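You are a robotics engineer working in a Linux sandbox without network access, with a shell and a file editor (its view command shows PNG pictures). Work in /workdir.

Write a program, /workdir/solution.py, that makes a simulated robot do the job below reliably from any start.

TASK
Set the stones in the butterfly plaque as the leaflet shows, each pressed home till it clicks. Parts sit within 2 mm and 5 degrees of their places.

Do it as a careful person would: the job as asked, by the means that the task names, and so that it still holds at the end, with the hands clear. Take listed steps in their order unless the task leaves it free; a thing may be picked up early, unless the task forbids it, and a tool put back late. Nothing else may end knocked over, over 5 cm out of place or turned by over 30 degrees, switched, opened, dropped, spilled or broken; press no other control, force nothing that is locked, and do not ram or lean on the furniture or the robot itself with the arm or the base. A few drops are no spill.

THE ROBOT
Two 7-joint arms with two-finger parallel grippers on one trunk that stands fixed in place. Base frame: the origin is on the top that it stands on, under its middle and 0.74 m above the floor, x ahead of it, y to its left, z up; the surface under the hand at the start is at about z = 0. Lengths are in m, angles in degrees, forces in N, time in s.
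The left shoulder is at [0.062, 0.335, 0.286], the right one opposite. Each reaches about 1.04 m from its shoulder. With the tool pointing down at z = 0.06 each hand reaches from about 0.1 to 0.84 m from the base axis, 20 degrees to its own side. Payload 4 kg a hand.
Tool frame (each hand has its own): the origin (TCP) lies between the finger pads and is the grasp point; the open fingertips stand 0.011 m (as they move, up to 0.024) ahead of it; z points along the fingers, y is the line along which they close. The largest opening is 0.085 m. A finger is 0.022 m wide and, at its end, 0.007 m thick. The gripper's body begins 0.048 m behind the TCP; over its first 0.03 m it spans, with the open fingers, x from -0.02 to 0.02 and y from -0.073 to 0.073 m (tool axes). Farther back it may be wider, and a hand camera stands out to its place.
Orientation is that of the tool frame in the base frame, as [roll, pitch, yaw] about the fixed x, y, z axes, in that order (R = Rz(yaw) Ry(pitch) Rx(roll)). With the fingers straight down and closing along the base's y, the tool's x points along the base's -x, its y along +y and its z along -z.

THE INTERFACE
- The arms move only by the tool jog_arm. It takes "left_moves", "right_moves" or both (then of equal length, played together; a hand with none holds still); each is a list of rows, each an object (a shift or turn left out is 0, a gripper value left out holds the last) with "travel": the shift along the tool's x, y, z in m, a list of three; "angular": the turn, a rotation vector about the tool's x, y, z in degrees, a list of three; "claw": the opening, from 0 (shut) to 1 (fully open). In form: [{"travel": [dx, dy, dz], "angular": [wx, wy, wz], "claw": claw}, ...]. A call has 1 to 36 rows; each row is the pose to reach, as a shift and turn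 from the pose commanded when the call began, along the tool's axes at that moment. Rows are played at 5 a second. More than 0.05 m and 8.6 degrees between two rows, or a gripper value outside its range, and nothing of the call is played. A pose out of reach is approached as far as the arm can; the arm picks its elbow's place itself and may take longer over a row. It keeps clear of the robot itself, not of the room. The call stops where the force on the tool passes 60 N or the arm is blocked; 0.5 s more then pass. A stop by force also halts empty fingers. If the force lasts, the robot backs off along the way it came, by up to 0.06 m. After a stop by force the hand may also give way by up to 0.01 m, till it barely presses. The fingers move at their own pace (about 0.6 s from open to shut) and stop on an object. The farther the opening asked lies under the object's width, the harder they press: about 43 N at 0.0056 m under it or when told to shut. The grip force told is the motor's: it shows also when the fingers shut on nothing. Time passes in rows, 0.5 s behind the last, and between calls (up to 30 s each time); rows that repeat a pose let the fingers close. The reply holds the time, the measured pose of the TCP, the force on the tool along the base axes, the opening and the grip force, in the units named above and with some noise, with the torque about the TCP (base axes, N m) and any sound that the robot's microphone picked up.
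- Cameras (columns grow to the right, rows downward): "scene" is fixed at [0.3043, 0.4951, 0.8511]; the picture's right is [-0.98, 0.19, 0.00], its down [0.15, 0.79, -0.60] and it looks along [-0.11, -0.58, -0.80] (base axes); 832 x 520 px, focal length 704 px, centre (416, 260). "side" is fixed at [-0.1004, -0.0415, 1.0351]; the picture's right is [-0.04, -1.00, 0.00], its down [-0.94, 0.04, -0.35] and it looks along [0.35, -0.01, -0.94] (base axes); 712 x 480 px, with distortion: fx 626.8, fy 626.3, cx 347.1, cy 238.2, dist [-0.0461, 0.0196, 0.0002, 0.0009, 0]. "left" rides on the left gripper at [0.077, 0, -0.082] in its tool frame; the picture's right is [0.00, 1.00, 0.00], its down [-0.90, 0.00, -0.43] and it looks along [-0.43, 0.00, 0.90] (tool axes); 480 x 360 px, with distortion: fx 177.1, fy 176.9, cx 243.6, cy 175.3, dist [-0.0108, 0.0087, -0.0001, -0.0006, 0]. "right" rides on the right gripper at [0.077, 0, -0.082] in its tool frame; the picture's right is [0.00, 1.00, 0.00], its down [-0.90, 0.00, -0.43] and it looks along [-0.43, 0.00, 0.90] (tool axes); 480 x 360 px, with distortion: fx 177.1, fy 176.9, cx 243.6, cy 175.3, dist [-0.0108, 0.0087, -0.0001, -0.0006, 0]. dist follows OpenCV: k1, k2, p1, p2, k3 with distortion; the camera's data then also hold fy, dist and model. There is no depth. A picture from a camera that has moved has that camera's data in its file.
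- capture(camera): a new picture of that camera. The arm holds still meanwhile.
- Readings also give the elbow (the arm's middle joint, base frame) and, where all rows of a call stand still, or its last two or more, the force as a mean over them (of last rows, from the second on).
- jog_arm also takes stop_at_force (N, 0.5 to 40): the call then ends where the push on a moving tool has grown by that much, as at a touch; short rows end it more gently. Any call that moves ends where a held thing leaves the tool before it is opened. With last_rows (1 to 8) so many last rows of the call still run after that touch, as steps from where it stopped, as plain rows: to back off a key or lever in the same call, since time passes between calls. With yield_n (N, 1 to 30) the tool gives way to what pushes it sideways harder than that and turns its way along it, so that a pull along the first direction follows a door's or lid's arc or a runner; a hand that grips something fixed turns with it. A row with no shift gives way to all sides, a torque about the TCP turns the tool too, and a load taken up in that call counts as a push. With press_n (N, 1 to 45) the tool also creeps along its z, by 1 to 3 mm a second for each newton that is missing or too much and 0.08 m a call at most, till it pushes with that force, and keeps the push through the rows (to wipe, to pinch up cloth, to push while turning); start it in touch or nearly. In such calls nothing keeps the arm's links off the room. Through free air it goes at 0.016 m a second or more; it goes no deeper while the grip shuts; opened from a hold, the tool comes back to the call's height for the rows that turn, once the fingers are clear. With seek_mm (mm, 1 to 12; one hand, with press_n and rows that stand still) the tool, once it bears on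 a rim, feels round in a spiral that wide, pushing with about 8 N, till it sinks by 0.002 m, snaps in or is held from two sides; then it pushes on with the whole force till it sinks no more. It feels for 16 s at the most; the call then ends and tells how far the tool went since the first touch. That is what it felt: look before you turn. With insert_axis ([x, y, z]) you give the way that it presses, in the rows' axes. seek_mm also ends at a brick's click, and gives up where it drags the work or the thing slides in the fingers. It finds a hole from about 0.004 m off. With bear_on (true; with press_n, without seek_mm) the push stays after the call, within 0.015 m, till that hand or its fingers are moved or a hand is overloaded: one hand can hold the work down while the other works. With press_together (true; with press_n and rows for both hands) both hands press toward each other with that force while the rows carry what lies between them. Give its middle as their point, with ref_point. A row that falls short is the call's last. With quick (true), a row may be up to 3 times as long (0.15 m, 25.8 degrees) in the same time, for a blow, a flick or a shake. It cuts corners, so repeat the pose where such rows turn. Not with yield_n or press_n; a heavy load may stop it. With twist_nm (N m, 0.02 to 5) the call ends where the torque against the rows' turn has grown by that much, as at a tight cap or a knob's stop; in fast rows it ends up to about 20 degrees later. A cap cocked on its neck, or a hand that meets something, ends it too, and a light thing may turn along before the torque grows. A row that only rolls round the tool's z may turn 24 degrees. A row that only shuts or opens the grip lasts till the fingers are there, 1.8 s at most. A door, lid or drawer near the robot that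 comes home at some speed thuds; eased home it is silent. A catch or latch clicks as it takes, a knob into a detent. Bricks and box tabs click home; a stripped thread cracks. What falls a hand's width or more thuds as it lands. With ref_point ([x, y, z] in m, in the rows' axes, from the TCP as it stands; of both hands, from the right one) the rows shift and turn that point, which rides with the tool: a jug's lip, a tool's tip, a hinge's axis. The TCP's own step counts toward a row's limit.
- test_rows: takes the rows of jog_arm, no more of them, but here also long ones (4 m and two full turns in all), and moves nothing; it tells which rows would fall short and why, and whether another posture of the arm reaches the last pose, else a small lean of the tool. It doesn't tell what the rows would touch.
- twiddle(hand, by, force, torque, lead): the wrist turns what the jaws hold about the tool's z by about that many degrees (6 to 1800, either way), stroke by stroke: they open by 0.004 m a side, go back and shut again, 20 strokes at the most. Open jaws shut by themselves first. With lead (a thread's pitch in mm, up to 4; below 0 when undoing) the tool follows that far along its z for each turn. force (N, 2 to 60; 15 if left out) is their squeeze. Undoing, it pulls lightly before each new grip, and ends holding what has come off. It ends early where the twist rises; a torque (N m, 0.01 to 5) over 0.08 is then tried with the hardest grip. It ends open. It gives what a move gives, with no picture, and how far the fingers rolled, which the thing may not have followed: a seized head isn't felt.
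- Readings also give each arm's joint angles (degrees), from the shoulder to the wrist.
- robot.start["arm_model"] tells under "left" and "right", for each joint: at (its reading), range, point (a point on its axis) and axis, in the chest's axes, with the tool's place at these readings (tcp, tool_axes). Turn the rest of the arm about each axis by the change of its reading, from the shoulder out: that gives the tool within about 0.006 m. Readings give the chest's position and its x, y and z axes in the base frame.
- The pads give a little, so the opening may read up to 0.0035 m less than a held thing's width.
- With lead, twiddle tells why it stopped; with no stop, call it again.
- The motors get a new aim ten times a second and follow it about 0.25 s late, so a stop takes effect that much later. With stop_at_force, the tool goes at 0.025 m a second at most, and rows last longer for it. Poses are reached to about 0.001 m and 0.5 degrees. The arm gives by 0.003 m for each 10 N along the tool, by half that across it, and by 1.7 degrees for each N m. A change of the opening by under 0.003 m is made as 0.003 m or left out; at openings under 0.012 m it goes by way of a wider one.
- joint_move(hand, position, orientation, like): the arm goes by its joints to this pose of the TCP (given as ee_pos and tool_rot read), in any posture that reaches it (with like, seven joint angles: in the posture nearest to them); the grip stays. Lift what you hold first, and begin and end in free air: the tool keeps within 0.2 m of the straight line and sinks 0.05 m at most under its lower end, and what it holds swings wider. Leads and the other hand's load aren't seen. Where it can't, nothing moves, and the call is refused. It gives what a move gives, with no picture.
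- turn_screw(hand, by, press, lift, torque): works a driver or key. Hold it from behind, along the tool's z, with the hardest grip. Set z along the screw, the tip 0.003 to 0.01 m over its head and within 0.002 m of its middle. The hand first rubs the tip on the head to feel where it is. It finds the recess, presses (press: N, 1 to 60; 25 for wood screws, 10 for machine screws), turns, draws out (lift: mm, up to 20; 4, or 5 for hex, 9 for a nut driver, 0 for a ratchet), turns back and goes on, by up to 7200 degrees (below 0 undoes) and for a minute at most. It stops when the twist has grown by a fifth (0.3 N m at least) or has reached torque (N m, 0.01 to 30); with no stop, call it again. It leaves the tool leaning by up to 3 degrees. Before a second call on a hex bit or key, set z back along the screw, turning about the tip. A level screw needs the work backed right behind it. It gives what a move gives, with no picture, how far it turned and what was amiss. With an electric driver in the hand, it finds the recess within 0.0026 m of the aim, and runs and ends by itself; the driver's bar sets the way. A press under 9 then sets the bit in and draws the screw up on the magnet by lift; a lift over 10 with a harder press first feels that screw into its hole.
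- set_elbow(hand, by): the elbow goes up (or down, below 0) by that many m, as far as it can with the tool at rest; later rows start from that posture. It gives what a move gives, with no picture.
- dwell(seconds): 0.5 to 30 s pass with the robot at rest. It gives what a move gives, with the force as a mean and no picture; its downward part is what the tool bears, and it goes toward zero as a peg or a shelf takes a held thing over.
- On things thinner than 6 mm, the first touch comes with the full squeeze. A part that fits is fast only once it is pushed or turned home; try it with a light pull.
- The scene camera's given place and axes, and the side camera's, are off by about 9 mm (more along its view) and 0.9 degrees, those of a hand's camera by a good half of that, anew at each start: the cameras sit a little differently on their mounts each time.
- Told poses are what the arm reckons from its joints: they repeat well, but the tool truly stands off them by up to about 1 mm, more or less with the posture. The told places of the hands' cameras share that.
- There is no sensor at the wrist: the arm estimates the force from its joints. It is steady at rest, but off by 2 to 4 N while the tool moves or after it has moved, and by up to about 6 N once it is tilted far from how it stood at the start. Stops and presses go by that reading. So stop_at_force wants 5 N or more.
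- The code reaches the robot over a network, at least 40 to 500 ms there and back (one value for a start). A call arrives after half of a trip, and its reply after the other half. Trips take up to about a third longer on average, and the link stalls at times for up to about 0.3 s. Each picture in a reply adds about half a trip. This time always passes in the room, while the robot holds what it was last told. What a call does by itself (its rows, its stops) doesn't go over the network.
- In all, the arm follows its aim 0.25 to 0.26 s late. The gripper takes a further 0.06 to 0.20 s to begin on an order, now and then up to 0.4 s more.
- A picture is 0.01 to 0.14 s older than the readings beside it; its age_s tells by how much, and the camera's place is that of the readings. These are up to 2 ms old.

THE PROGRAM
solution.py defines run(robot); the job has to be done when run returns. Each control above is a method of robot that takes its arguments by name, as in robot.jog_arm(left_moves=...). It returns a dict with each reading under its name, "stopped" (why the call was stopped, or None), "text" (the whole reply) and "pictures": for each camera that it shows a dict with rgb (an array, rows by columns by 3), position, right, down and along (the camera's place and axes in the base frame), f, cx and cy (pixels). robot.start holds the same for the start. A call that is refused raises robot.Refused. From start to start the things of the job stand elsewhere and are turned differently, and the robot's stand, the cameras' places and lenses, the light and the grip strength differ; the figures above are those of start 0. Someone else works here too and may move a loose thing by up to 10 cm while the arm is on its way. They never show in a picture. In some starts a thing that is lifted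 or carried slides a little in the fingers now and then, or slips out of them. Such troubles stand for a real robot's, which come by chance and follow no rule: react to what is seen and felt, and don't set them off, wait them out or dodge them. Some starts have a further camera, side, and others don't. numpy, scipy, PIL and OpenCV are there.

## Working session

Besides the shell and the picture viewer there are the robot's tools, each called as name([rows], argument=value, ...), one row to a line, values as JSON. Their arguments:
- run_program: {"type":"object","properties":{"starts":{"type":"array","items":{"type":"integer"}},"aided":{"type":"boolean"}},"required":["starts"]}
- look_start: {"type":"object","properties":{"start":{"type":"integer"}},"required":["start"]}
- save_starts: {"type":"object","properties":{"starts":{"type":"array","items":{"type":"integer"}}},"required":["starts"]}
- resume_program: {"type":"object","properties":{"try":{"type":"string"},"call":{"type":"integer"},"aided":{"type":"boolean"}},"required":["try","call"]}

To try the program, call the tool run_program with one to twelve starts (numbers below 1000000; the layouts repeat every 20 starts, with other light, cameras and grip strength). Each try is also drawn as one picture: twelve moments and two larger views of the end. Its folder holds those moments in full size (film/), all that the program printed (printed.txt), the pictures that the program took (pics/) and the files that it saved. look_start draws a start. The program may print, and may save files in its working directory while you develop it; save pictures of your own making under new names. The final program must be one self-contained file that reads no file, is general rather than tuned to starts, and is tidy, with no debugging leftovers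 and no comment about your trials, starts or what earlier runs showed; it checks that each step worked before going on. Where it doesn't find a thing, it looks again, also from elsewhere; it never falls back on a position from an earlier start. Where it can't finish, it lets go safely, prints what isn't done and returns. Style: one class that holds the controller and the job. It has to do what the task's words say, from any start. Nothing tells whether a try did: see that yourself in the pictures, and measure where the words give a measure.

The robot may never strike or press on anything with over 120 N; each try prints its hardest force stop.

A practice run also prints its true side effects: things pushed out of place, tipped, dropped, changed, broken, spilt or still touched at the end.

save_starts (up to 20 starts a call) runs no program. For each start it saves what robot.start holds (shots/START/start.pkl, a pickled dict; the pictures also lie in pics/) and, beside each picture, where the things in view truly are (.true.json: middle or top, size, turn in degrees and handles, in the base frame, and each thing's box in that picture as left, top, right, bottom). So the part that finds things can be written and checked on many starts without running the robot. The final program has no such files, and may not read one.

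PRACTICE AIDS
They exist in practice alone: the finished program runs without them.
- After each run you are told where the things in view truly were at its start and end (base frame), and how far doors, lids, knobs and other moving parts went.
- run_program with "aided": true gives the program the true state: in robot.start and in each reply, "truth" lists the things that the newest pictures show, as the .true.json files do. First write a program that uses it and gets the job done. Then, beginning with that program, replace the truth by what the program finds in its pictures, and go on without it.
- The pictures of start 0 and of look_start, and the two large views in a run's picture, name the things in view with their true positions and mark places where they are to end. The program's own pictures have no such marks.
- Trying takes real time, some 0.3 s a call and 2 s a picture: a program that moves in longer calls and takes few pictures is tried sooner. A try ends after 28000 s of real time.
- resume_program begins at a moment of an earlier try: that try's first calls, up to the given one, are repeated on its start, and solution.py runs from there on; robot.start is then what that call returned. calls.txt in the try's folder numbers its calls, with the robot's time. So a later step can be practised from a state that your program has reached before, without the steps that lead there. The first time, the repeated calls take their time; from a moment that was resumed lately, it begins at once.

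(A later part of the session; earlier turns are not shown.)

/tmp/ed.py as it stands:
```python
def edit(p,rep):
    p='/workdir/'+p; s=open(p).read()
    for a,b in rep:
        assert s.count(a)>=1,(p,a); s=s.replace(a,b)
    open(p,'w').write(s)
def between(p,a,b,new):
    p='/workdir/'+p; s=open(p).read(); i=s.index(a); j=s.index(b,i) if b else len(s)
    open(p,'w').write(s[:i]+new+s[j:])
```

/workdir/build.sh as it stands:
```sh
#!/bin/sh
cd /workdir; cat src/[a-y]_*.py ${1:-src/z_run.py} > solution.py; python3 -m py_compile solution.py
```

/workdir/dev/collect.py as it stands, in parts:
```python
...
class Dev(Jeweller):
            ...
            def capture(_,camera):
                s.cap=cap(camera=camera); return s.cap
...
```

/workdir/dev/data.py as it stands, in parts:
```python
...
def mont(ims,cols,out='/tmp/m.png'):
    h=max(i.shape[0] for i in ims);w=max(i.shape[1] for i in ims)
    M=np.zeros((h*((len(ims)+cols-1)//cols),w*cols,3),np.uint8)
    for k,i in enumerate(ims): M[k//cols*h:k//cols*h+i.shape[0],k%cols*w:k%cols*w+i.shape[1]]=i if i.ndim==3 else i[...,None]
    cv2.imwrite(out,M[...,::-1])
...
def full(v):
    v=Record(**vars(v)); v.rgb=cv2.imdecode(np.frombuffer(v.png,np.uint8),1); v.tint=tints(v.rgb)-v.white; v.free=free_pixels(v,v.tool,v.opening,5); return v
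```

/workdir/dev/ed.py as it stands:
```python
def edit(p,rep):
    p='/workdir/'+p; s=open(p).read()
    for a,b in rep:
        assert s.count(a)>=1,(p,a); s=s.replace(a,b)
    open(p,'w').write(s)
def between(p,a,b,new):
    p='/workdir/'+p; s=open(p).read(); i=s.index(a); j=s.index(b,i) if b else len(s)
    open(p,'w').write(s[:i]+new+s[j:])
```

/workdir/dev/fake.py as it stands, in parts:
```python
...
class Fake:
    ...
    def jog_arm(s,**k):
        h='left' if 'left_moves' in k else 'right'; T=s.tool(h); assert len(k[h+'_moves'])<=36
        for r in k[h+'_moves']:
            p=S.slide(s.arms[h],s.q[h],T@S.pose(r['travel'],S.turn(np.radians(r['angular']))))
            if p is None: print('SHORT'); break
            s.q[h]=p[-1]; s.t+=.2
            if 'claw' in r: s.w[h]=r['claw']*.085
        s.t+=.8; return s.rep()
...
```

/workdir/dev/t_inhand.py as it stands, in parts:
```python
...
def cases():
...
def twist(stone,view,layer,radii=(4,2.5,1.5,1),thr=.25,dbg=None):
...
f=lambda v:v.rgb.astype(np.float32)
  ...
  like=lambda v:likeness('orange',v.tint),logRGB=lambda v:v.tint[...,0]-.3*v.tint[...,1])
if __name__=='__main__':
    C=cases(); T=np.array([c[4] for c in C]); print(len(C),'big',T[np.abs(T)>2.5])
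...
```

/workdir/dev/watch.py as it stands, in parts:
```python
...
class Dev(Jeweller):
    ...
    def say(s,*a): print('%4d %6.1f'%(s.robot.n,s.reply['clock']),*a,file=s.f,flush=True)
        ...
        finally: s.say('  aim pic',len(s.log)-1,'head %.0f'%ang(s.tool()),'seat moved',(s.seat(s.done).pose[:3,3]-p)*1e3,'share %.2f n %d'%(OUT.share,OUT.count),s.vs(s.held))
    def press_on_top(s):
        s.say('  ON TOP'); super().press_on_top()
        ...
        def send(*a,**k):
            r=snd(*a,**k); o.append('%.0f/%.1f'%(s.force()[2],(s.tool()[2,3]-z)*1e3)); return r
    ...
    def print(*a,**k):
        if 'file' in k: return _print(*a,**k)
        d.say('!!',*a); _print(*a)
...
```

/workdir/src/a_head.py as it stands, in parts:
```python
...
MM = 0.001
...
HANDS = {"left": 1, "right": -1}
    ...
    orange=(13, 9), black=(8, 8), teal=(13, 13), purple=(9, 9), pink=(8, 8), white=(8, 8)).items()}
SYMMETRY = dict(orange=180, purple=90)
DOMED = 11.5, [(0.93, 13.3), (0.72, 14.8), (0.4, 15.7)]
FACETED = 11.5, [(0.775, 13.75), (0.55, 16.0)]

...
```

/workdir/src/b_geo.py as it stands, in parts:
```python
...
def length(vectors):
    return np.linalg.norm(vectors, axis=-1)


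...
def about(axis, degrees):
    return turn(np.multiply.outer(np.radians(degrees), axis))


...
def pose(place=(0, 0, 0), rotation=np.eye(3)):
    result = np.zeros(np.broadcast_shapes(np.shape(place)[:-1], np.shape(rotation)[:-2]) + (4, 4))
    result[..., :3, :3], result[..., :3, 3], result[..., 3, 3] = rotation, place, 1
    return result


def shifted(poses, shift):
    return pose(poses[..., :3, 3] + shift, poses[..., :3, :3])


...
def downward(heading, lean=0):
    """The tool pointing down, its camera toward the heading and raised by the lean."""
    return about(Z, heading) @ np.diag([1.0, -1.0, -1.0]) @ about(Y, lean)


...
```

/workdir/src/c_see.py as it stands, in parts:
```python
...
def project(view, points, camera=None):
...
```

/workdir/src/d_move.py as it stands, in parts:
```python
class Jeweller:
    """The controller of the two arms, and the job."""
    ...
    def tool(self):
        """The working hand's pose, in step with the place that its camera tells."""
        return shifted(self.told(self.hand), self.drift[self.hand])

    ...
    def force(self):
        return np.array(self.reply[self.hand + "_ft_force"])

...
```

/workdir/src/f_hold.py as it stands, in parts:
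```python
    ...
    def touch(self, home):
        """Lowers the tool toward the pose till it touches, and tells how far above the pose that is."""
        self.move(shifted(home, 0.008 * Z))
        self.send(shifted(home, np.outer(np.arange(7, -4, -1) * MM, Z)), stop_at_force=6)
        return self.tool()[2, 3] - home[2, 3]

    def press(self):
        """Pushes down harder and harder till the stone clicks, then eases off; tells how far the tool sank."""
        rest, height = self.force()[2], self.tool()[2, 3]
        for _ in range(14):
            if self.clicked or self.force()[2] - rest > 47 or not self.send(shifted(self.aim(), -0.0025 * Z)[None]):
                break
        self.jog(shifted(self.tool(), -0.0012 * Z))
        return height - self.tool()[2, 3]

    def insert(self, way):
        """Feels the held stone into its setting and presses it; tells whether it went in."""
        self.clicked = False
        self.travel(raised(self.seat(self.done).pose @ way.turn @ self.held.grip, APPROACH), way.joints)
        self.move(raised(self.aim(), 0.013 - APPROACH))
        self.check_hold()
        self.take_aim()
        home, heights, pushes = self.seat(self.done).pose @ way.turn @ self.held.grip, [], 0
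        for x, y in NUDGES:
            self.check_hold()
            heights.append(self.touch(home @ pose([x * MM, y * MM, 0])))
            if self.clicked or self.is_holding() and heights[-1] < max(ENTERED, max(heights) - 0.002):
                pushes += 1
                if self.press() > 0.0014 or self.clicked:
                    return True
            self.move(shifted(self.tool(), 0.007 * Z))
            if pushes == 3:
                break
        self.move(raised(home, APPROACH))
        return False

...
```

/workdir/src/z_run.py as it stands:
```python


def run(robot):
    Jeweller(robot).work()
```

resume_program(try="015_start64", call=177, aided=true)

```text
start 64: the program ran to its end; ended at 327 s after 7 calls; force stops 0; side effects: fly chest is still touched; picture: runs/016_start64/film.png
truly, at the start (base frame, m): black round stone middle [0.349, 0.158, 0.008], turned 162.0 degrees; orange oval stone middle [0.369, 0.271, 0.018], turned 71.0 degrees; orange oval stone middle [0.206, -0.146, 0.008], turned -28.0 degrees; teal round stone middle [0.32, 0.261, 0.018], turned -90.0 degrees; pink round stone middle [0.299, 0.193, 0.018], turned -126.0 degrees; purple square stone middle [0.417, 0.219, 0.009], turned -52.0 degrees; white round stone middle [0.26, 0.158, 0.008], turned 98.0 degrees; teal round stone middle [0.309, -0.241, 0.013], turned 106.0 degrees; pink round stone middle [0.321, -0.101, 0.008], turned -7.0 degrees; purple square stone middle [0.396, -0.185, 0.018], turned -54.0 degrees; white round stone middle [0.25, -0.12, 0.018], turned 97.0 degrees; butterfly plaque leaflet middle [0.597, -0.012, 0.133], turned -87.0 degrees; stone board middle [0.32, 0.235, 0.005], turned -90.0 degrees; stone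 board middle [0.32, -0.175, 0.005], turned -90.0 degrees; butterfly plaque middle [0.331, 0.03, 0.027], turned -90.0 degrees; setting block middle [0.33, 0.03, 0.015], turned -90.0 degrees
truly, at the end (base frame, m): black round stone middle [0.349, 0.158, 0.008], turned 162.0 degrees; orange oval stone middle [0.369, 0.271, 0.088], turned 71.0 degrees; orange oval stone middle [0.339, 0.03, 0.034], turned -91.0 degrees; teal round stone middle [0.32, 0.261, 0.018], turned -90.0 degrees; pink round stone middle [0.299, 0.193, 0.018], turned -126.0 degrees; purple square stone middle [0.417, 0.219, 0.009], turned -52.0 degrees; white round stone middle [0.26, 0.158, 0.008], turned 98.0 degrees; teal round stone middle [0.309, -0.241, 0.013], turned 106.0 degrees; pink round stone middle [0.321, -0.101, 0.008], turned -7.0 degrees; purple square stone middle [0.396, -0.185, 0.018], turned -54.0 degrees; white round stone middle [0.25, -0.12, 0.018], turned 97.0 degrees; stone board middle [0.32, 0.235, 0.005], turned -90.0 degrees; butterfly plaque middle [0.33, 0.03, 0.027], turned -90.0 degrees; setting block middle [0.33, 0.03, 0.015], turned -90.0 degrees; butterfly plaque leaflet middle [0.597, -0.012, 0.133], turned -87.0 degrees
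('stone yaw 71.0 tool -19.0 op 26.00', array([  0.4,   0.2, -22.2]), 0)
closed ('stone yaw 71.0 tool -19.0 op 18.00', array([  0.4,   0.2, -22.1]), 0)
lifted ('stone yaw 70.0 tool -19.0 op 18.00', array([  0.6,   0.3, -22.4]), 0)
lifted ('stone yaw 71.0 tool -19.0 op 18.00', array([  0.2,   0.1, -22.5]), 0)
```

```bash
cd /workdir && cat > dev/e8.py <<'EOF'

def run(robot):
    rep=robot.start; hand=min(HANDS,key=lambda h:rep[h+'_opening'])
    def yaw():
        r=robot.capture(camera=hand); T=r['truth']; T=T.get('things',T) if isinstance(T,dict) else T
        p=np.array(rep[hand+'_ee_pos']); t=min([t for t in T if t['name'].startswith('orange')],key=lambda t:length(p-t['centre']))
        return 'stone yaw %.1f tool %.1f op %.2f'%(t['yaw'],rep[hand+'_tool_rot'][2],rep[hand+'_opening']*1e3),np.round((np.array(t['centre'])-p)*1e3,1),t.get('tilt'),p
    print(yaw())
    rep=robot.dwell(seconds=2); print(yaw())
EOF
./build.sh dev/e8.py; sed -n '99,105p' runs/015_start56/calls.txt
```

```text
99 224.2 s jog_arm
100 225.5 s jog_arm
101 226.7 s jog_arm
102 228.9 s jog_arm
103 230.1 s jog_arm
104 230.3 s capture
105 231.6 s jog_arm
```

resume_program(try="015_start64", call=180, aided=true)

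```text
start 64: the program ran to its end; ended at 329 s after 3 calls; force stops 0; side effects: none; picture: runs/017_start64/film.png
truly, at the start (base frame, m): black round stone middle [0.349, 0.158, 0.008], turned 162.0 degrees; orange oval stone middle [0.369, 0.271, 0.018], turned 71.0 degrees; orange oval stone middle [0.206, -0.146, 0.008], turned -28.0 degrees; teal round stone middle [0.32, 0.261, 0.018], turned -90.0 degrees; pink round stone middle [0.299, 0.193, 0.018], turned -126.0 degrees; purple square stone middle [0.417, 0.219, 0.009], turned -52.0 degrees; white round stone middle [0.26, 0.158, 0.008], turned 98.0 degrees; teal round stone middle [0.309, -0.241, 0.013], turned 106.0 degrees; pink round stone middle [0.321, -0.101, 0.008], turned -7.0 degrees; purple square stone middle [0.396, -0.185, 0.018], turned -54.0 degrees; white round stone middle [0.25, -0.12, 0.018], turned 97.0 degrees; butterfly plaque leaflet middle [0.597, -0.012, 0.133], turned -87.0 degrees; stone board middle [0.32, 0.235, 0.005], turned -90.0 degrees; stone board middle [0.32, -0.175, 0.005], turned -90.0 degrees; butterfly plaque middle [0.331, 0.03, 0.027], turned -90.0 degrees; setting block middle [0.33, 0.03, 0.015], turned -90.0 degrees
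truly, at the end (base frame, m): black round stone middle [0.349, 0.158, 0.008], turned 162.0 degrees; orange oval stone middle [0.362, 0.243, 0.019], turned 155.0 degrees; orange oval stone middle [0.339, 0.03, 0.034], turned -91.0 degrees; teal round stone middle [0.32, 0.261, 0.018], turned -90.0 degrees; pink round stone middle [0.299, 0.193, 0.018], turned -126.0 degrees; purple square stone middle [0.417, 0.219, 0.009], turned -52.0 degrees; white round stone middle [0.26, 0.158, 0.008], turned 98.0 degrees; teal round stone middle [0.309, -0.241, 0.013], turned 106.0 degrees; pink round stone middle [0.321, -0.101, 0.008], turned -7.0 degrees; purple square stone middle [0.396, -0.185, 0.018], turned -54.0 degrees; white round stone middle [0.25, -0.12, 0.018], turned 97.0 degrees; butterfly plaque middle [0.33, 0.03, 0.027], turned -90.0 degrees; setting block middle [0.33, 0.03, 0.015], turned -90.0 degrees; stone board middle [0.32, 0.235, 0.005], turned -90.0 degrees; butterfly plaque leaflet middle [0.597, -0.012, 0.133], turned -87.0 degrees; stone board middle [0.32, -0.175, 0.005], turned -90.0 degrees
('stone yaw -91.0 tool -7.8 op 0.00', array([  14.9, -100.4,  -50.5]), 0, array([0.3241, 0.1304, 0.0845]))
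('stone yaw -91.0 tool -7.9 op 0.00', array([  14.9, -100.2,  -50.7]), 0, array([0.3241, 0.1302, 0.0847]))
```

```bash
cd /workdir && cat > dev/t_inhand2.py <<'EOF'
exec(open('/workdir/dev/t_inhand.py').read().split("if __name__")[0])
C=cases(); T=np.array([c[4] for c in C]); V=[full(c[2]) for c in C]
for v in V: v.free[:]=1
lg=lambda v:np.log(f(v)+10)
layers=dict(B=lambda v:-f(v)[...,2],G=lambda v:-f(v)[...,1],GB=lambda v:-f(v)[...,1:].sum(-1),lB=lambda v:-lg(v)[...,2],lG=lambda v:-lg(v)[...,1],GB_R=lambda v:f(v)@[.5,-1,-.5],lGB_R=lambda v:lg(v)@[.6,-1,-.3])
for n,l in layers.items():
    r=np.array([twist(Record(kind='orange',pose=c[3]),v,l,radii=(2.5,1.5,1)) for c,v in zip(C,V)]); e=r-T
    print('%-7s mean %.1f sd %.1f p50 %.1f p90 %.1f max %.1f'%(n,e.mean(),e.std(),*np.percentile(np.abs(e),[50,90]),np.abs(e).max()),r[np.abs(T)>2.5])
ims=[]
for c,v in list(zip(C,V))[1::2][:24]:
    u=project(v,c[3][:3,3]).astype(int); o=u-[18,26]
    a=v.rgb[o[1]:o[1]+52,o[0]:o[0]+36,1].astype(float); a=(255*(a/np.percentile(a,95)).clip(0,1)**.7).astype(np.uint8)
    a=cv2.resize(a,None,fx=4,fy=4,interpolation=cv2.INTER_CUBIC); cv2.putText(a,'%.0f'%c[4],(2,14),0,.5,255); ims.append(a)
mont(ims,8,'/tmp/v2.png')
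EOF
python3 dev/t_inhand2.py
```

```text
B       mean -2.6 sd 10.9 p50 7.2 p90 19.5 max 22.8 [ -5.21  -1.78 -15.58   0.44]
G       mean -1.8 sd 12.7 p50 8.2 p90 20.1 max 25.1 [ -6.01  -2.16 -17.87  -7.21]
GB      mean -2.1 sd 11.9 p50 7.5 p90 18.8 max 25.0 [ -6.26  -1.91 -17.77   1.25]
lB      mean -3.2 sd 10.7 p50 8.1 p90 18.7 max 25.5 [ -6.86   6.49 -18.33   0.18]
lG      mean -1.6 sd 12.9 p50 11.1 p90 19.6 max 25.1 [ -7.14   4.49 -17.88  -6.76]
GB_R    mean -2.7 sd 11.5 p50 7.3 p90 19.6 max 23.5 [ -5.39  -2.7  -16.3    1.37]
lGB_R   mean -3.2 sd 11.0 p50 8.4 p90 19.5 max 25.2 [ -8.8    4.89 -18.02  -1.45]
```

View /tmp/v2.png

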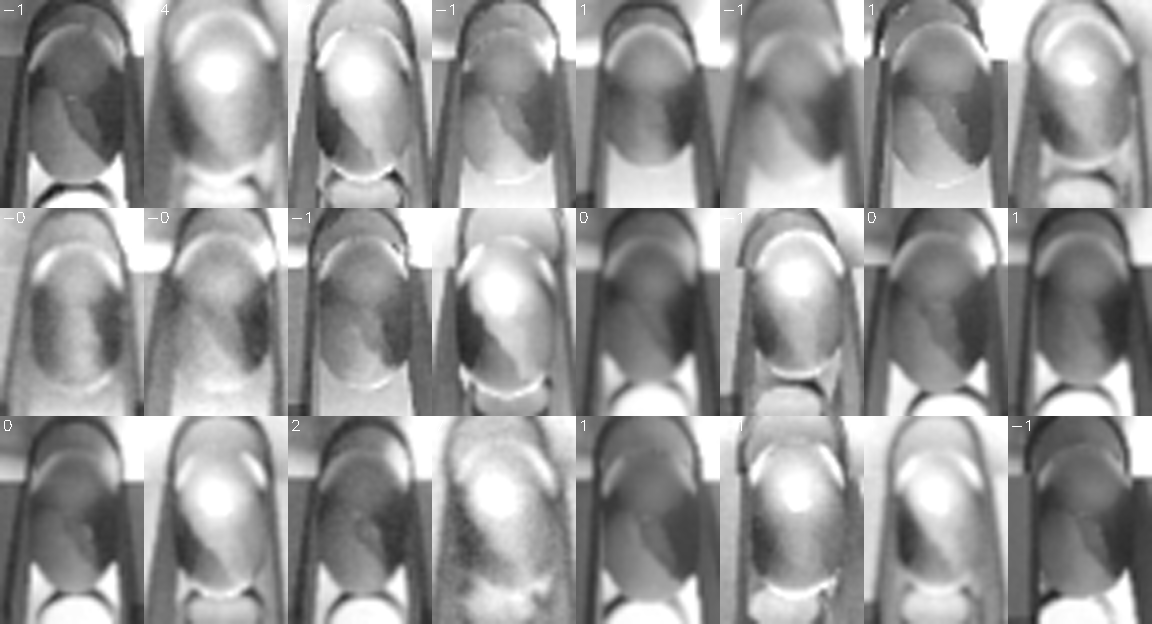

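```bash
cd /workdir && grep -A1 "aim pic.*ora" runs/015_start5[1589]/log.txt | cut -c10-140 | head -12; cat > dev/e9.py <<'EOF'

def run(robot):
    rep=robot.start; hand=min(HANDS,key=lambda h:rep[h+'_opening']); y0=rep[hand+'_tool_rot'][2]; p0=np.array(rep[hand+'_ee_pos'])
    print([k for k in rep if not k.startswith(('left','right'))])
    def yaw():
        r=robot.capture(camera=hand); T=r['truth']; T=T.get('things',T) if isinstance(T,dict) else T
        p=np.array(rep[hand+'_ee_pos']); t=min([t for t in T if t['name'].startswith('orange')],key=lambda t:length(p-t['centre']))
        return 'stone yaw %.1f'%t['yaw'],np.round((np.array(t['centre'])-p)*1e3,1),t.get('tilt')
    print(yaw()); cmd=0
    for sign in (1,-1,1):
        for k in range(22):
            rep=robot.jog_arm(**{hand+'_moves':[dict(angular=[0,0,-sign])]}); cmd+=sign
            tz=rep[hand+'_moment'][2]
            print('%d %.1f %.2f'%(cmd,(rep[hand+'_tool_rot'][2]-y0+180)%360-180,tz),np.round(rep[hand+'_ft_force']).astype(int),end=' | ')
            if -sign*tz>.3 or sign*cmd>=11: break
        print(np.round((np.array(rep[hand+'_ee_pos'])-p0)*1e3,1),yaw())
EOF
./build.sh dev/e9.py
```

```text
start51/log.txt:  97  199.2   aim pic 31 head -180 seat moved [-0.3 -0.5 -0. ] share 0.99 n 183 TRUE ora err [1.2 1.9 1.1] tilt 0 d
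start51/log.txt-  99  203.4   touch 1.5 [ 0.1 -0.4] [ 0.  -0.4  1.5]

start51/log.txt: 147  286.1   aim pic 40 head 0 seat moved [-1.8 -2.3  0.1] share 1.00 n 176 TRUE ora err [ 0.1 -0.7  1.2] tilt 0 d
start51/log.txt- 149  290.5   touch 1.9 [ 0.7 -0.2] [0.9 0.2 1.4]

start55/log.txt:  93  209.8   aim pic 31 head -1 seat moved [-1.5 -0.9 -0.7] share 0.93 n 121 TRUE ora err [-1.8 -0.9  0.1] tilt 0 
start55/log.txt-  95  214.0   touch 1.3 [ 0.8 -0.2] [ 0.6  0.  -0.3]

start55/log.txt: 139  298.4   aim pic 40 head -0 seat moved [2.5 1.2 0.7] share 0.99 n 182 TRUE ora err [0.7 0.9 1. ] tilt 0 dyaw 1
start55/log.txt- 141  302.6   touch 2.7 [ 0.7 -0. ] [ 1.  -0.2  1.4]
```

resume_program(try="015_start51", call=99, aided=true)

```text
start 51: the program ran to its end; ended at 238 s after 43 calls; force stops 0; side effects: fly tail is still touched; picture: runs/018_start51/film.png
truly, at the start (base frame, m): black round stone middle [0.233, 0.297, 0.018], turned 89.0 degrees; orange oval stone middle [0.219, 0.214, 0.018], turned 23.0 degrees; orange oval stone middle [0.347, -0.217, 0.018], turned -37.0 degrees; teal round stone middle [0.279, 0.272, 0.018], turned -85.0 degrees; pink round stone middle [0.326, 0.209, 0.018], turned -63.0 degrees; purple square stone middle [0.343, 0.249, 0.018], turned 30.0 degrees; white round stone middle [0.284, 0.22, 0.018], turned -85.0 degrees; teal round stone middle [0.286, -0.131, 0.018], turned -177.0 degrees; pink round stone middle [0.335, -0.137, 0.018], turned -77.0 degrees; purple square stone middle [0.237, -0.241, 0.011], turned 17.0 degrees; white round stone middle [0.229, -0.17, 0.018], turned 23.0 degrees; butterfly plaque leaflet middle [0.543, 0.046, 0.133], turned -85.0 degrees; butterfly plaque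 middle [0.281, 0.03, 0.027], turned -90.0 degrees; stone board middle [0.275, -0.169, 0.005], turned -89.0 degrees; setting block middle [0.28, 0.03, 0.015], turned -90.0 degrees; stone board middle [0.281, 0.246, 0.005], turned -85.0 degrees
truly, at the end (base frame, m): black round stone middle [0.233, 0.297, 0.018], turned 89.0 degrees; orange oval stone middle [0.219, 0.214, 0.018], turned 23.0 degrees; orange oval stone middle [0.29, 0.03, 0.035], turned -83.0 degrees; teal round stone middle [0.279, 0.272, 0.018], turned -85.0 degrees; pink round stone middle [0.326, 0.209, 0.018], turned -63.0 degrees; purple square stone middle [0.343, 0.249, 0.018], turned 30.0 degrees; white round stone middle [0.284, 0.22, 0.018], turned -85.0 degrees; teal round stone middle [0.286, -0.131, 0.018], turned -177.0 degrees; pink round stone middle [0.335, -0.137, 0.018], turned -77.0 degrees; purple square stone middle [0.237, -0.241, 0.011], turned 17.0 degrees; white round stone middle [0.229, -0.17, 0.018], turned 23.0 degrees; butterfly plaque middle [0.281, 0.03, 0.027], turned -89.0 degrees; setting block middle [0.28, 0.03, 0.015], turned -90.0 degrees; stone board middle [0.275, -0.169, 0.005], turned -89.0 degrees; stone board middle [0.281, 0.246, 0.005], turned -85.0 degrees; butterfly plaque leaflet middle [0.543, 0.046, 0.133], turned -85.0 degrees
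['stopped', 'text', 'clock', 'chest position', 'chest axes', 'stopped in row 10 (left hand)', 'truth', 'pictures', 'arm_model']
('stone yaw -90.0', array([ -0.7,  -0.6, -22.5]), 0)
1 0.5 0.16 [ 0 -1  1] | 2 1.5 0.16 [ 0 -1  1] | 3 2.5 0.19 [1 0 0] | 4 3.5 0.23 [ 1 -1  0] | 5 4.5 0.26 [1 0 0] | 6 5.5 0.23 [1 0 0] | 7 6.7 0.13 [ 1  0 -1] | 8 7.5 -0.11 [ 2  1 -1] | 9 8.6 -0.13 [ 1  0 -1] | 10 9.6 -0.17 [0 2 0] | 11 10.5 -0.23 [ 1  1 -1] | [0.  0.5 0.1] ('stone yaw -83.0', array([ -0.7,  -1.1, -22.6]), 0)
10 10.2 0.11 [ 0  0 -1] | 9 9.0 0.13 [1 0 0] | 8 8.0 0.06 [1 0 0] | 7 7.0 0.05 [2 0 0] | 6 6.0 0.06 [1 0 1] | 5 5.0 0.11 [1 0 1] | 4 4.0 0.14 [1 0 0] | 3 3.0 0.17 [1 0 0] | 2 2.0 0.13 [2 0 0] | 1 1.0 0.08 [1 1 0] | 0 -0.4 -0.01 [1 0 0] | -1 -1.1 0.03 [1 0 0] | -2 -2.1 0.04 [1 0 0] | -3 -2.8 0.36 [ 0 -1  1] | [-0.1  0.4  0.1] ('stone yaw -96.0', array([ -0.6,  -1. , -22.6]), 0)
-2 -2.7 -0.11 [0 0 1] | -1 -1.5 -0.11 [0 0 1] | 0 -0.2 -0.12 [ 1 -1  1] | 1 0.8 -0.11 [ 1 -1  1] | 2 1.8 -0.11 [ 1 -1  0] | 3 2.7 -0.16 [1 0 1] | 4 3.7 -0.16 [0 0 1] | 5 4.7 -0.14 [1 0 0] | 6 5.7 -0.13 [0 0 0] | 7 6.6 -0.11 [1 0 0] | 8 7.7 -0.11 [1 0 0] | 9 8.6 -0.17 [1 0 0] | 10 9.6 -0.19 [1 0 1] | 11 10.5 -0.47 [0 2 1] | [0.  0.5 0.3] ('stone yaw -83.0', array([ -0.7,  -1.1, -22.8]), 0)
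```

resume_program(try="015_start56", call=106, aided=true)

```text
start 56: the program ran to its end; ended at 272 s after 49 calls; force stops 0; side effects: fly chest is still touched; picture: runs/019_start56/film.png
truly, at the start (base frame, m): black round stone middle [0.212, 0.177, 0.018], turned 156.0 degrees; orange oval stone middle [0.158, 0.14, 0.018], turned 139.0 degrees; orange oval stone middle [0.149, -0.172, 0.018], turned 32.0 degrees; teal round stone middle [0.227, 0.212, 0.018], turned -91.0 degrees; pink round stone middle [0.119, 0.246, 0.008], turned -11.0 degrees; purple square stone middle [0.248, 0.134, 0.018], turned 86.0 degrees; white round stone middle [0.32, 0.261, 0.008], turned 141.0 degrees; teal round stone middle [0.225, -0.22, 0.018], turned -106.0 degrees; pink round stone middle [0.333, -0.171, 0.008], turned 94.0 degrees; purple square stone middle [0.282, -0.217, 0.018], turned 26.0 degrees; white round stone middle [0.167, -0.272, 0.018], turned 96.0 degrees; butterfly plaque leaflet middle [0.476, 0.034, 0.133], turned -101.0 degrees; stone board middle [0.226, 0.186, 0.005], turned -91.0 degrees; stone board middle [0.218, -0.221, 0.005], turned -87.0 degrees; butterfly plaque middle [0.231, -0.02, 0.027], turned -90.0 degrees; setting block middle [0.23, -0.02, 0.015], turned -90.0 degrees
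truly, at the end (base frame, m): black round stone middle [0.212, 0.177, 0.018], turned 156.0 degrees; orange oval stone middle [0.24, -0.02, 0.036], turned 96.0 degrees; orange oval stone middle [0.149, -0.172, 0.018], turned 32.0 degrees; teal round stone middle [0.227, 0.212, 0.018], turned -91.0 degrees; pink round stone middle [0.119, 0.246, 0.008], turned -11.0 degrees; purple square stone middle [0.248, 0.134, 0.018], turned 86.0 degrees; white round stone middle [0.32, 0.261, 0.008], turned 141.0 degrees; teal round stone middle [0.225, -0.22, 0.018], turned -106.0 degrees; pink round stone middle [0.333, -0.171, 0.008], turned 94.0 degrees; purple square stone middle [0.282, -0.217, 0.018], turned 26.0 degrees; butterfly plaque middle [0.231, -0.02, 0.027], turned -89.0 degrees; setting block middle [0.23, -0.02, 0.015], turned -90.0 degrees; stone board middle [0.218, -0.221, 0.005], turned -87.0 degrees; stone board middle [0.226, 0.186, 0.005], turned -91.0 degrees; butterfly plaque leaflet middle [0.476, 0.034, 0.133], turned -101.0 degrees
['stopped', 'text', 'clock', 'chest position', 'chest axes', 'stopped in row 10 (right hand)', 'truth', 'pictures', 'arm_model']
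('stone yaw 97.0', array([  0.7,   0.2, -23.7]), 1)
1 0.8 -0.06 [1 1 1] | 2 1.8 0.02 [0 3 0] | 3 2.8 -0.03 [ 0  3 -1] | 4 3.8 0.04 [0 3 0] | 5 4.8 0.09 [0 2 1] | 6 5.8 0.12 [0 2 0] | 7 6.8 0.20 [0 2 0] | 8 7.7 0.19 [0 2 2] | 9 9.0 0.03 [0 2 4] | 10 9.8 0.01 [0 2 4] | 11 10.7 -0.03 [0 2 4] | [ 0.  -0.5  0.8] ('stone yaw 108.0', array([  0.7,  -0.3, -23.5]), 1)
10 9.8 0.08 [0 2 4] | 9 8.9 0.09 [0 1 3] | 8 7.9 0.08 [0 1 3] | 7 6.9 0.02 [0 0 3] | 6 5.8 0.14 [0 0 4] | 5 4.8 0.08 [0 1 0] | 4 3.8 0.09 [-1  1  0] | 3 2.8 0.07 [-2  1  1] | 2 1.9 0.07 [-1  0  1] | 1 0.8 0.05 [-2  0  0] | 0 -0.2 0.07 [-1  0  0] | -1 -1.0 0.15 [-1  0  0] | -2 -2.1 0.05 [-1  0 -1] | -3 -3.0 0.05 [-1  1 -1] | -4 -4.0 0.02 [ 0  1 -1] | -5 -5.0 0.00 [-1  1 -1] | -6 -6.0 0.05 [-2  1 -1] | -7 -7.0 0.04 [-1  1 -1] | -8 -8.0 -0.02 [ 0  0 -1] | -9 -8.9 0.02 [ 1  2 -1] | -10 -9.9 0.08 [ 0  2 -1] | -11 -10.9 0.04 [ 0  2 -1] | [ 0.  -0.7 -0.3] ('stone yaw 86.0', array([  0.7,  -0.1, -23.4]), 1)
-10 -10.4 0.06 [-1  2 -2] | -9 -9.4 -0.05 [-2  1 -1] | -8 -8.0 0.02 [-2  1 -2] | -7 -7.0 -0.07 [-1  1 -2] | -6 -6.1 -0.05 [-2  3 -2] | -5 -5.0 0.08 [-2  2  0] | -4 -4.2 0.05 [-1  2  0] | -3 -3.1 0.09 [-1  2  0] | -2 -2.1 0.10 [0 2 0] | -1 -1.4 -0.03 [-1  3 -1] | 0 -0.9 -0.19 [-1  4 -1] | 1 0.1 -0.38 [-1  5 -3] | [-0.2  0.2 -0.4] ('stone yaw 96.0', array([  0.9,   0. , -23.3]), 0)
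```

```bash
cd /workdir && grep -h "press True" runs/01[0245]_*/log.txt | sed 's/\[.*//' | awk '{split($(NF-1),a,"/"); print a[1]}' | sort -n | uniq -c | head -8 | tr '\n' ';'; cat > /tmp/ed3.py <<'EOF'
exec(open('/workdir/dev/ed.py').read())
edit('src/f_hold.py',[
("""    def press(self):
""","""    def rock(self):
        \"\"\"Turns an oval to and fro under a light push; one that has turned in the fingers is set straight by the rim.\"\"\"
        stone = shifted(self.tool() @ np.linalg.inv(self.held.grip), -0.002 * Z)
        angles = OVAL_PLAY * np.array([0, 1, 1, 1, 0, -1, -1, -1] * 3 + [0, 0, 0])
        self.send(stone @ pose(rotation=about(Z, angles)) @ self.held.grip)

    def press(self):
"""),
("""            heights.append(self.touch(home @ pose([x * MM, y * MM, 0])))
""","""            self.touch(home @ pose([x * MM, y * MM, 0]))
            if self.held.kind == "orange" and not self.clicked:
                self.rock()
            heights.append(self.tool()[2, 3] - home[2, 3])
"""),
])
edit('src/a_head.py',[("SYMMETRY = dict(orange=180, purple=90)\n","SYMMETRY = dict(orange=180, purple=90)\nOVAL_PLAY = 7\n")])
EOF
python3 /tmp/ed3.py; cat > dev/e9.py <<'EOF'

def run(robot):
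    d=Jeweller(robot); d.hand=hand=min(HANDS,key=lambda h:robot.start[h+'_opening']); d.held=Record(kind='orange',grip=pose([0,0,.0225],downward(0))); p0=d.tool()[:3,3]
    def yaw():
        r=robot.capture(camera=hand); T=r['truth']; T=T.get('things',T) if isinstance(T,dict) else T
        p=d.tool()[:3,3]; t=min([t for t in T if t['name'].startswith('orange')],key=lambda t:length(p-t['centre']))
        return 'stone yaw %.1f tool %.1f'%(t['yaw'],d.reply[hand+'_tool_rot'][2]),np.round((np.array(t['centre'])-p)*1e3,1),t.get('tilt'),np.round((p-p0)*1e3,1),d.force(),d.clicked
    print(*yaw()); d.rock(); print(*yaw()); d.rock(); print(*yaw()); print(d.press(),*yaw())
EOF
./build.sh dev/e9.py
```

```text
      1 4;      1 10;      4 11;      2 12;      6 14;      9 15;      5 16;      6 17;
```

resume_program(try="015_start56", call=106, aided=true)

```text
start 56: the program ran to its end; ended at 252 s after 12 calls; force stops 0; side effects: fly chest is still touched; picture: runs/020_start56/film.png
truly, at the start (base frame, m): black round stone middle [0.212, 0.177, 0.018], turned 156.0 degrees; orange oval stone middle [0.158, 0.14, 0.018], turned 139.0 degrees; orange oval stone middle [0.149, -0.172, 0.018], turned 32.0 degrees; teal round stone middle [0.227, 0.212, 0.018], turned -91.0 degrees; pink round stone middle [0.119, 0.246, 0.008], turned -11.0 degrees; purple square stone middle [0.248, 0.134, 0.018], turned 86.0 degrees; white round stone middle [0.32, 0.261, 0.008], turned 141.0 degrees; teal round stone middle [0.225, -0.22, 0.018], turned -106.0 degrees; pink round stone middle [0.333, -0.171, 0.008], turned 94.0 degrees; purple square stone middle [0.282, -0.217, 0.018], turned 26.0 degrees; white round stone middle [0.167,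 -0.272, 0.018], turned 96.0 degrees; butterfly plaque leaflet middle [0.476, 0.034, 0.133], turned -101.0 degrees; stone board middle [0.226, 0.186, 0.005], turned -91.0 degrees; stone board middle [0.218, -0.221, 0.005], turned -87.0 degrees; butterfly plaque middle [0.231, -0.02, 0.027], turned -90.0 degrees; setting block middle [0.23, -0.02, 0.015], turned -90.0 degrees
truly, at the end (base frame, m): black round stone middle [0.212, 0.177, 0.018], turned 156.0 degrees; orange oval stone middle [0.239, -0.02, 0.034], turned 90.0 degrees; orange oval stone middle [0.149, -0.172, 0.018], turned 32.0 degrees; teal round stone middle [0.227, 0.212, 0.018], turned -91.0 degrees; pink round stone middle [0.119, 0.246, 0.008], turned -11.0 degrees; purple square stone middle [0.248, 0.134, 0.018], turned 86.0 degrees; white round stone middle [0.32, 0.261, 0.008], turned 141.0 degrees; teal round stone middle [0.225, -0.22, 0.018], turned -106.0 degrees; pink round stone middle [0.333, -0.171, 0.008], turned 94.0 degrees; purple square stone middle [0.282, -0.217, 0.018], turned 26.0 degrees; butterfly plaque middle [0.23, -0.02, 0.027], turned -91.0 degrees; setting block middle [0.23, -0.02, 0.015], turned -90.0 degrees; stone board middle [0.218, -0.221, 0.005], turned -87.0 degrees; stone board middle [0.226, 0.186, 0.005], turned -91.0 degrees; butterfly plaque leaflet middle [0.476, 0.034, 0.133], turned -101.0 degrees
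stone yaw 97.0 tool 179.8 [  0.7   0.2 -23.7] 1 [0. 0. 0.] [ 0.5 -1.1  0. ] False
stone yaw 91.0 tool 179.5 [  0.1  -0.4 -23.4] 0 [-0.4 -0.4 -1.3] [-0.1  2.7 -0.2] False
stone yaw 90.0 tool 179.3 [ -0.1  -0.2 -23.3] 1 [-0.2 -0.6 -1.4] [ 0.6 -0.5  4.4] False
0.0014999999999999944 stone yaw 90.0 tool 179.3 [ -0.1   0.8 -22.8] 0 [-0.2 -0.6 -2.9] [1.3 1.9 1.5] True
```

resume_program(try="015_start51", call=99, aided=true)

```text
start 51: the program ran to its end; ended at 220 s after 10 calls; force stops 0; side effects: fly tail is still touched; picture: runs/021_start51/film.png
truly, at the start (base frame, m): black round stone middle [0.233, 0.297, 0.018], turned 89.0 degrees; orange oval stone middle [0.219, 0.214, 0.018], turned 23.0 degrees; orange oval stone middle [0.347, -0.217, 0.018], turned -37.0 degrees; teal round stone middle [0.279, 0.272, 0.018], turned -85.0 degrees; pink round stone middle [0.326, 0.209, 0.018], turned -63.0 degrees; purple square stone middle [0.343, 0.249, 0.018], turned 30.0 degrees; white round stone middle [0.284, 0.22, 0.018], turned -85.0 degrees; teal round stone middle [0.286, -0.131, 0.018], turned -177.0 degrees; pink round stone middle [0.335, -0.137, 0.018], turned -77.0 degrees; purple square stone middle [0.237, -0.241, 0.011], turned 17.0 degrees; white round stone middle [0.229, -0.17, 0.018], turned 23.0 degrees; butterfly plaque leaflet middle [0.543, 0.046, 0.133], turned -85.0 degrees; butterfly plaque middle [0.281, 0.03, 0.027], turned -90.0 degrees; stone board middle [0.275, -0.169, 0.005], turned -89.0 degrees; setting block middle [0.28, 0.03, 0.015], turned -90.0 degrees; stone board middle [0.281, 0.246, 0.005], turned -85.0 degrees
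truly, at the end (base frame, m): black round stone middle [0.233, 0.297, 0.018], turned 89.0 degrees; orange oval stone middle [0.219, 0.214, 0.018], turned 23.0 degrees; orange oval stone middle [0.29, 0.03, 0.034], turned -89.0 degrees; teal round stone middle [0.279, 0.272, 0.018], turned -85.0 degrees; pink round stone middle [0.326, 0.209, 0.018], turned -63.0 degrees; purple square stone middle [0.343, 0.249, 0.018], turned 30.0 degrees; white round stone middle [0.284, 0.22, 0.018], turned -85.0 degrees; teal round stone middle [0.286, -0.131, 0.018], turned -177.0 degrees; pink round stone middle [0.335, -0.137, 0.018], turned -77.0 degrees; purple square stone middle [0.237, -0.241, 0.011], turned 17.0 degrees; white round stone middle [0.229, -0.17, 0.018], turned 23.0 degrees; butterfly plaque middle [0.281, 0.03, 0.027], turned -91.0 degrees; setting block middle [0.28, 0.03, 0.015], turned -90.0 degrees; stone board middle [0.275, -0.169, 0.005], turned -89.0 degrees; stone board middle [0.281, 0.246, 0.005], turned -85.0 degrees; butterfly plaque leaflet middle [0.543, 0.046, 0.133], turned -85.0 degrees
stone yaw -90.0 tool -179.8 [ -0.7  -0.6 -22.5] 0 [0. 0. 0.] [ 0.  -0.4  1.5] False
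stone yaw -89.0 tool -180.0 [ -1.2  -0.5 -22.3] 0 [ 0.5 -0.1 -0.2] [-0.4  1.4  5. ] False
stone yaw -89.0 tool 179.9 [ -2.1  -1.2 -21.9] 0 [ 1.4 -0.4 -0.6] [0.  0.3 6.3] False
0.000899999999999998 stone yaw -89.0 tool 179.6 [ -1.9  -0.5 -22. ] 0 [ 1.2 -0.1 -1.5] [-0.5  0.7  4. ] True
```

resume_program(try="015_start64", call=184, aided=true)

```text
start 64: the program ran to its end; ended at 349 s after 11 calls; force stops 0; side effects: fly chest is still touched; picture: runs/022_start64/film.png
truly, at the start (base frame, m): black round stone middle [0.349, 0.158, 0.008], turned 162.0 degrees; orange oval stone middle [0.369, 0.271, 0.018], turned 71.0 degrees; orange oval stone middle [0.206, -0.146, 0.008], turned -28.0 degrees; teal round stone middle [0.32, 0.261, 0.018], turned -90.0 degrees; pink round stone middle [0.299, 0.193, 0.018], turned -126.0 degrees; purple square stone middle [0.417, 0.219, 0.009], turned -52.0 degrees; white round stone middle [0.26, 0.158, 0.008], turned 98.0 degrees; teal round stone middle [0.309, -0.241, 0.013], turned 106.0 degrees; pink round stone middle [0.321, -0.101, 0.008], turned -7.0 degrees; purple square stone middle [0.396, -0.185, 0.018], turned -54.0 degrees; white round stone middle [0.25, -0.12, 0.018], turned 97.0 degrees; butterfly plaque leaflet middle [0.597, -0.012, 0.133], turned -87.0 degrees; stone board middle [0.32, 0.235, 0.005], turned -90.0 degrees; stone board middle [0.32, -0.175, 0.005], turned -90.0 degrees; butterfly plaque middle [0.331, 0.03, 0.027], turned -90.0 degrees; setting block middle [0.33, 0.03, 0.015], turned -90.0 degrees
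truly, at the end (base frame, m): black round stone middle [0.349, 0.158, 0.008], turned 162.0 degrees; orange oval stone middle [0.294, 0.029, 0.034], turned 90.0 degrees; orange oval stone middle [0.34, 0.029, 0.034], turned -91.0 degrees; teal round stone middle [0.32, 0.261, 0.018], turned -90.0 degrees; pink round stone middle [0.299, 0.193, 0.018], turned -126.0 degrees; purple square stone middle [0.417, 0.219, 0.009], turned -52.0 degrees; white round stone middle [0.26, 0.158, 0.008], turned 98.0 degrees; teal round stone middle [0.309, -0.241, 0.013], turned 106.0 degrees; pink round stone middle [0.321, -0.101, 0.008], turned -7.0 degrees; purple square stone middle [0.396, -0.185, 0.018], turned -54.0 degrees; white round stone middle [0.25, -0.12, 0.018], turned 97.0 degrees; butterfly plaque middle [0.331, 0.029, 0.027], turned -90.0 degrees; setting block middle [0.33, 0.03, 0.015], turned -90.0 degrees; stone board middle [0.32, -0.175, 0.005], turned -90.0 degrees; stone board middle [0.32, 0.235, 0.005], turned -90.0 degrees; butterfly plaque leaflet middle [0.597, -0.012, 0.133], turned -87.0 degrees
stone yaw 89.0 tool 0.0 [  0.5  -0.3 -22.4] 0 [0. 0. 0.] [-0.7  0.5  1.2] False
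stone yaw 90.0 tool -0.2 [  0.5   0.1 -22.1] 0 [ 1.  -0.4 -0.3] [-1.3  1.3  4.1] False
stone yaw 90.0 tool -0.5 [  0.3   0.  -22. ] 0 [ 1.2 -0.3 -0.4] [-1.7  0.5  5.9] False
0.0011999999999999997 stone yaw 90.0 tool -0.6 [  0.3  -0.5 -21.8] 0 [ 1.2  0.2 -1.6] [-1.8  0.   5.3] True
```

```bash
cd /workdir
python3 - <<'EOF'
exec(open('/workdir/dev/ed.py').read())
edit('dev/watch.py',[("    def press_on_top(s):","    def rock(s):\n        z=s.tool()[2,3]; super().rock(); s.say('  rock %.1f'%((s.tool()[2,3]-z)*1e3),s.force(),s.clicked)\n    def press_on_top(s):")])
EOF
grep -B3 -A3 "SHORT\|STOP\|!!\|ON TOP\|press False" runs/015_start5[15789]/log.txt runs/015_start67/log.txt | cut -d/ -f2- | sed 's/log.txt//; s/  */ /g' | cut -c10-170 | head -50; grep -h "measure" runs/01[45]_*/log.txt | awk '{s="";for(i=1;i<=NF;i++){if($i=="score")s=$(i+1); if($i=="lead")l=$(i+1)}; if(s!="")print $4,s,l}' | sort -k2 -n | head -12 | tr '\n' ';'; grep -h "located" runs/01[245]_*/log.txt | grep -o "score [-0-9.]* TRUE [a-z]*" | sort -k2 -n | head -12 | cut -c7- | tr '\n' ';'
```

```text
51/- 453 780.4 heard: snap
51/- 454 782.5 press True sank 1.4 17/-0.2 24/-0.3 28/-1.4 4/-1.4 [0.7 1.9 3.6]
51/- 454 782.5 let go at [227.8 -26.6 55.9] lean -0 tilt 0 opening 15.8
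51/: 460 792.7 !! All the stones are set.
51/- 460 792.7 end real 667

55/- 603 1111.4 heard: snap
55/- 604 1113.6 press True sank 1.1 16/0.0 23/-0.1 26/-1.1 3/-1.1 [1.8 1.1 3.4]
55/- 604 1113.6 let go at [227.3 25. 57.6] lean -0 tilt 0 opening 16.0
55/: 610 1124.0 !! All the stones are set.
55/- 610 1124.0 end real 919

57/- 105 213.8 pick right head 54 lean 0 slope 0 alpha 0 w 18.0 gap 8 u -0.0 v 2.5 cost 0.10
57/- 110 222.4 descend [-0.8 0.1 0.1] [-0.1 -0.7 -0.4] None
57/- 112 224.8 located [-0.7 -0.3 0. ] score 0.47 TRUE ora err [-1. 0.1 0. ] tilt 0 dyaw -0.9 opening 17.9
57/: 113 224.8 STOP jog_arm stopped in row 8 (right hand): the held thing left the tool; the commanded pose is now the measured one
57/: 113 226.9 !! Step 1: the right hand did not arrive
57/- 113 226.9 let go at [338.3 82.3 92. ] lean -0 tilt 0 opening 0.0
57/- 154 279.7 survey True 2 boards te(318,-98)3.5 te(348,317)2.8 pu(261,-159)3.8 pu(275,342)2.9 pi(410,-72)3.7 pi(270,311)3.1 or(323,98)3.2 or(254,-84)2.9 wh(39
57/- 162 314.0 measure orange pics 52-54 right [324. 98.9 35. ] tilt 90 score 0.43 lead 0.19 TRUE ora err [-1. -0.1 0. ] tilt 90

57/- 309 536.3 located [0.7 0. 0. ] score 0.48 TRUE tea err [-0.3 0.4 0.4] tilt 0 opening 25.9
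57/- 313 541.9 aim pic 85 head -120 seat moved [-0.2 0.4 -0.2] share 1.00 n 160 TRUE tea err [-1.3 0.2 0.5] tilt 0
57/- 315 546.0 touch 1.8 [-0. 0.2] [0.3 0.4 0.9]
57/: 328 556.7 press False sank 2.3 41/-2.6 46/-2.6 50/-2.6 4/-2.3 [ 0.6 -0.3 3.8]
57/: 328 556.7 ON TOP
57/- 333 564.2 touch 0.4 [-0.4 0.4] [ 0.1 -0.5 1.9]
57/- 342 570.5 heard: snap
57/- 343 572.5 press True sank 1.2 32/-0.5 37/-0.6 38/-1.4 5/-1.2 [-0.8 -0.9 5. ]

57/- 476 781.6 heard: snap
57/- 477 783.6 press True sank 1.2 18/-0.3 21/-0.3 23/-1.2 4/-1.2 [1.9 1.6 3.8]
57/- 477 783.6 let go at [381.5 157.2 56.9] lean -0 tilt 0 opening 15.7
57/: 486 793.8 SHORT row 10 (row 10: joint 7 at its end (1 is at the shoulder); short by 0.002 m and 4.0 degrees) right 
57/: 486 797.6 !! Trying another way: the right hand did not arrive
57/- 490 808.0 measure pink pics 107-109 right [271.5 311.1 18.9] tilt 0 score 0.58 lead 0.16 TRUE pin err [-0.5 0.1 0.9] tilt 0
57/- 490 808.0 pick right head 101 lean 0 slope 0 alpha 0 w 16.0 gap 8 u -0.0 v 2.5 cost 0.01
57/- 495 815.8 descend [ 0.1 0.2 -0.1] [-0.5 -0.9 2.8] None

57/- 625 1033.3 heard: snap
57/- 626 1035.3 press True sank 1.5 13/-0.2 18/-0.3 23/-1.6 7/-1.5 [-3.2 0.5 7. ]
57/- 626 1035.3 let go at [276. 24.1 56.8] lean -0 tilt 0 opening 15.7
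57/: 632 1045.6 !! All the stones are set.
57/- 632 1045.6 end real 898

58/- 632 1216.7 heard: snap
58/- 633 1219.0 press True sank 1.3 9/-0.2 13/-0.3 17/-1.3 4/-1.3 [-2. 3.1 4.2]
58/- 633 1219.0 let go at [ 228.5 -176.3 56. ] lean 0 tilt 0 opening 16.0
58/: 639 1232.8 !! All the stones are set.
58/- 639 1232.8 end real 995
black 0.19 0.07;black 0.19 0.12;black 0.24 0.09;black 0.25 0.08;black 0.28 0.04;black 0.28 0.10;black 0.30 0.12;black 0.30 0.12;black 0.31 0.17;black 0.32 0.18;orange 0.32 0.17;black 0.35 0.13;0.07 TRUE bla;0.08 TRUE bla;0.10 TRUE bla;0.10 TRUE bla;0.10 TRUE bla;0.11 TRUE bla;0.11 TRUE bla;0.14 TRUE tea;0.15 TRUE bla;0.15 TRUE bla;0.16 TRUE bla;0.17 TRUE bla;
```

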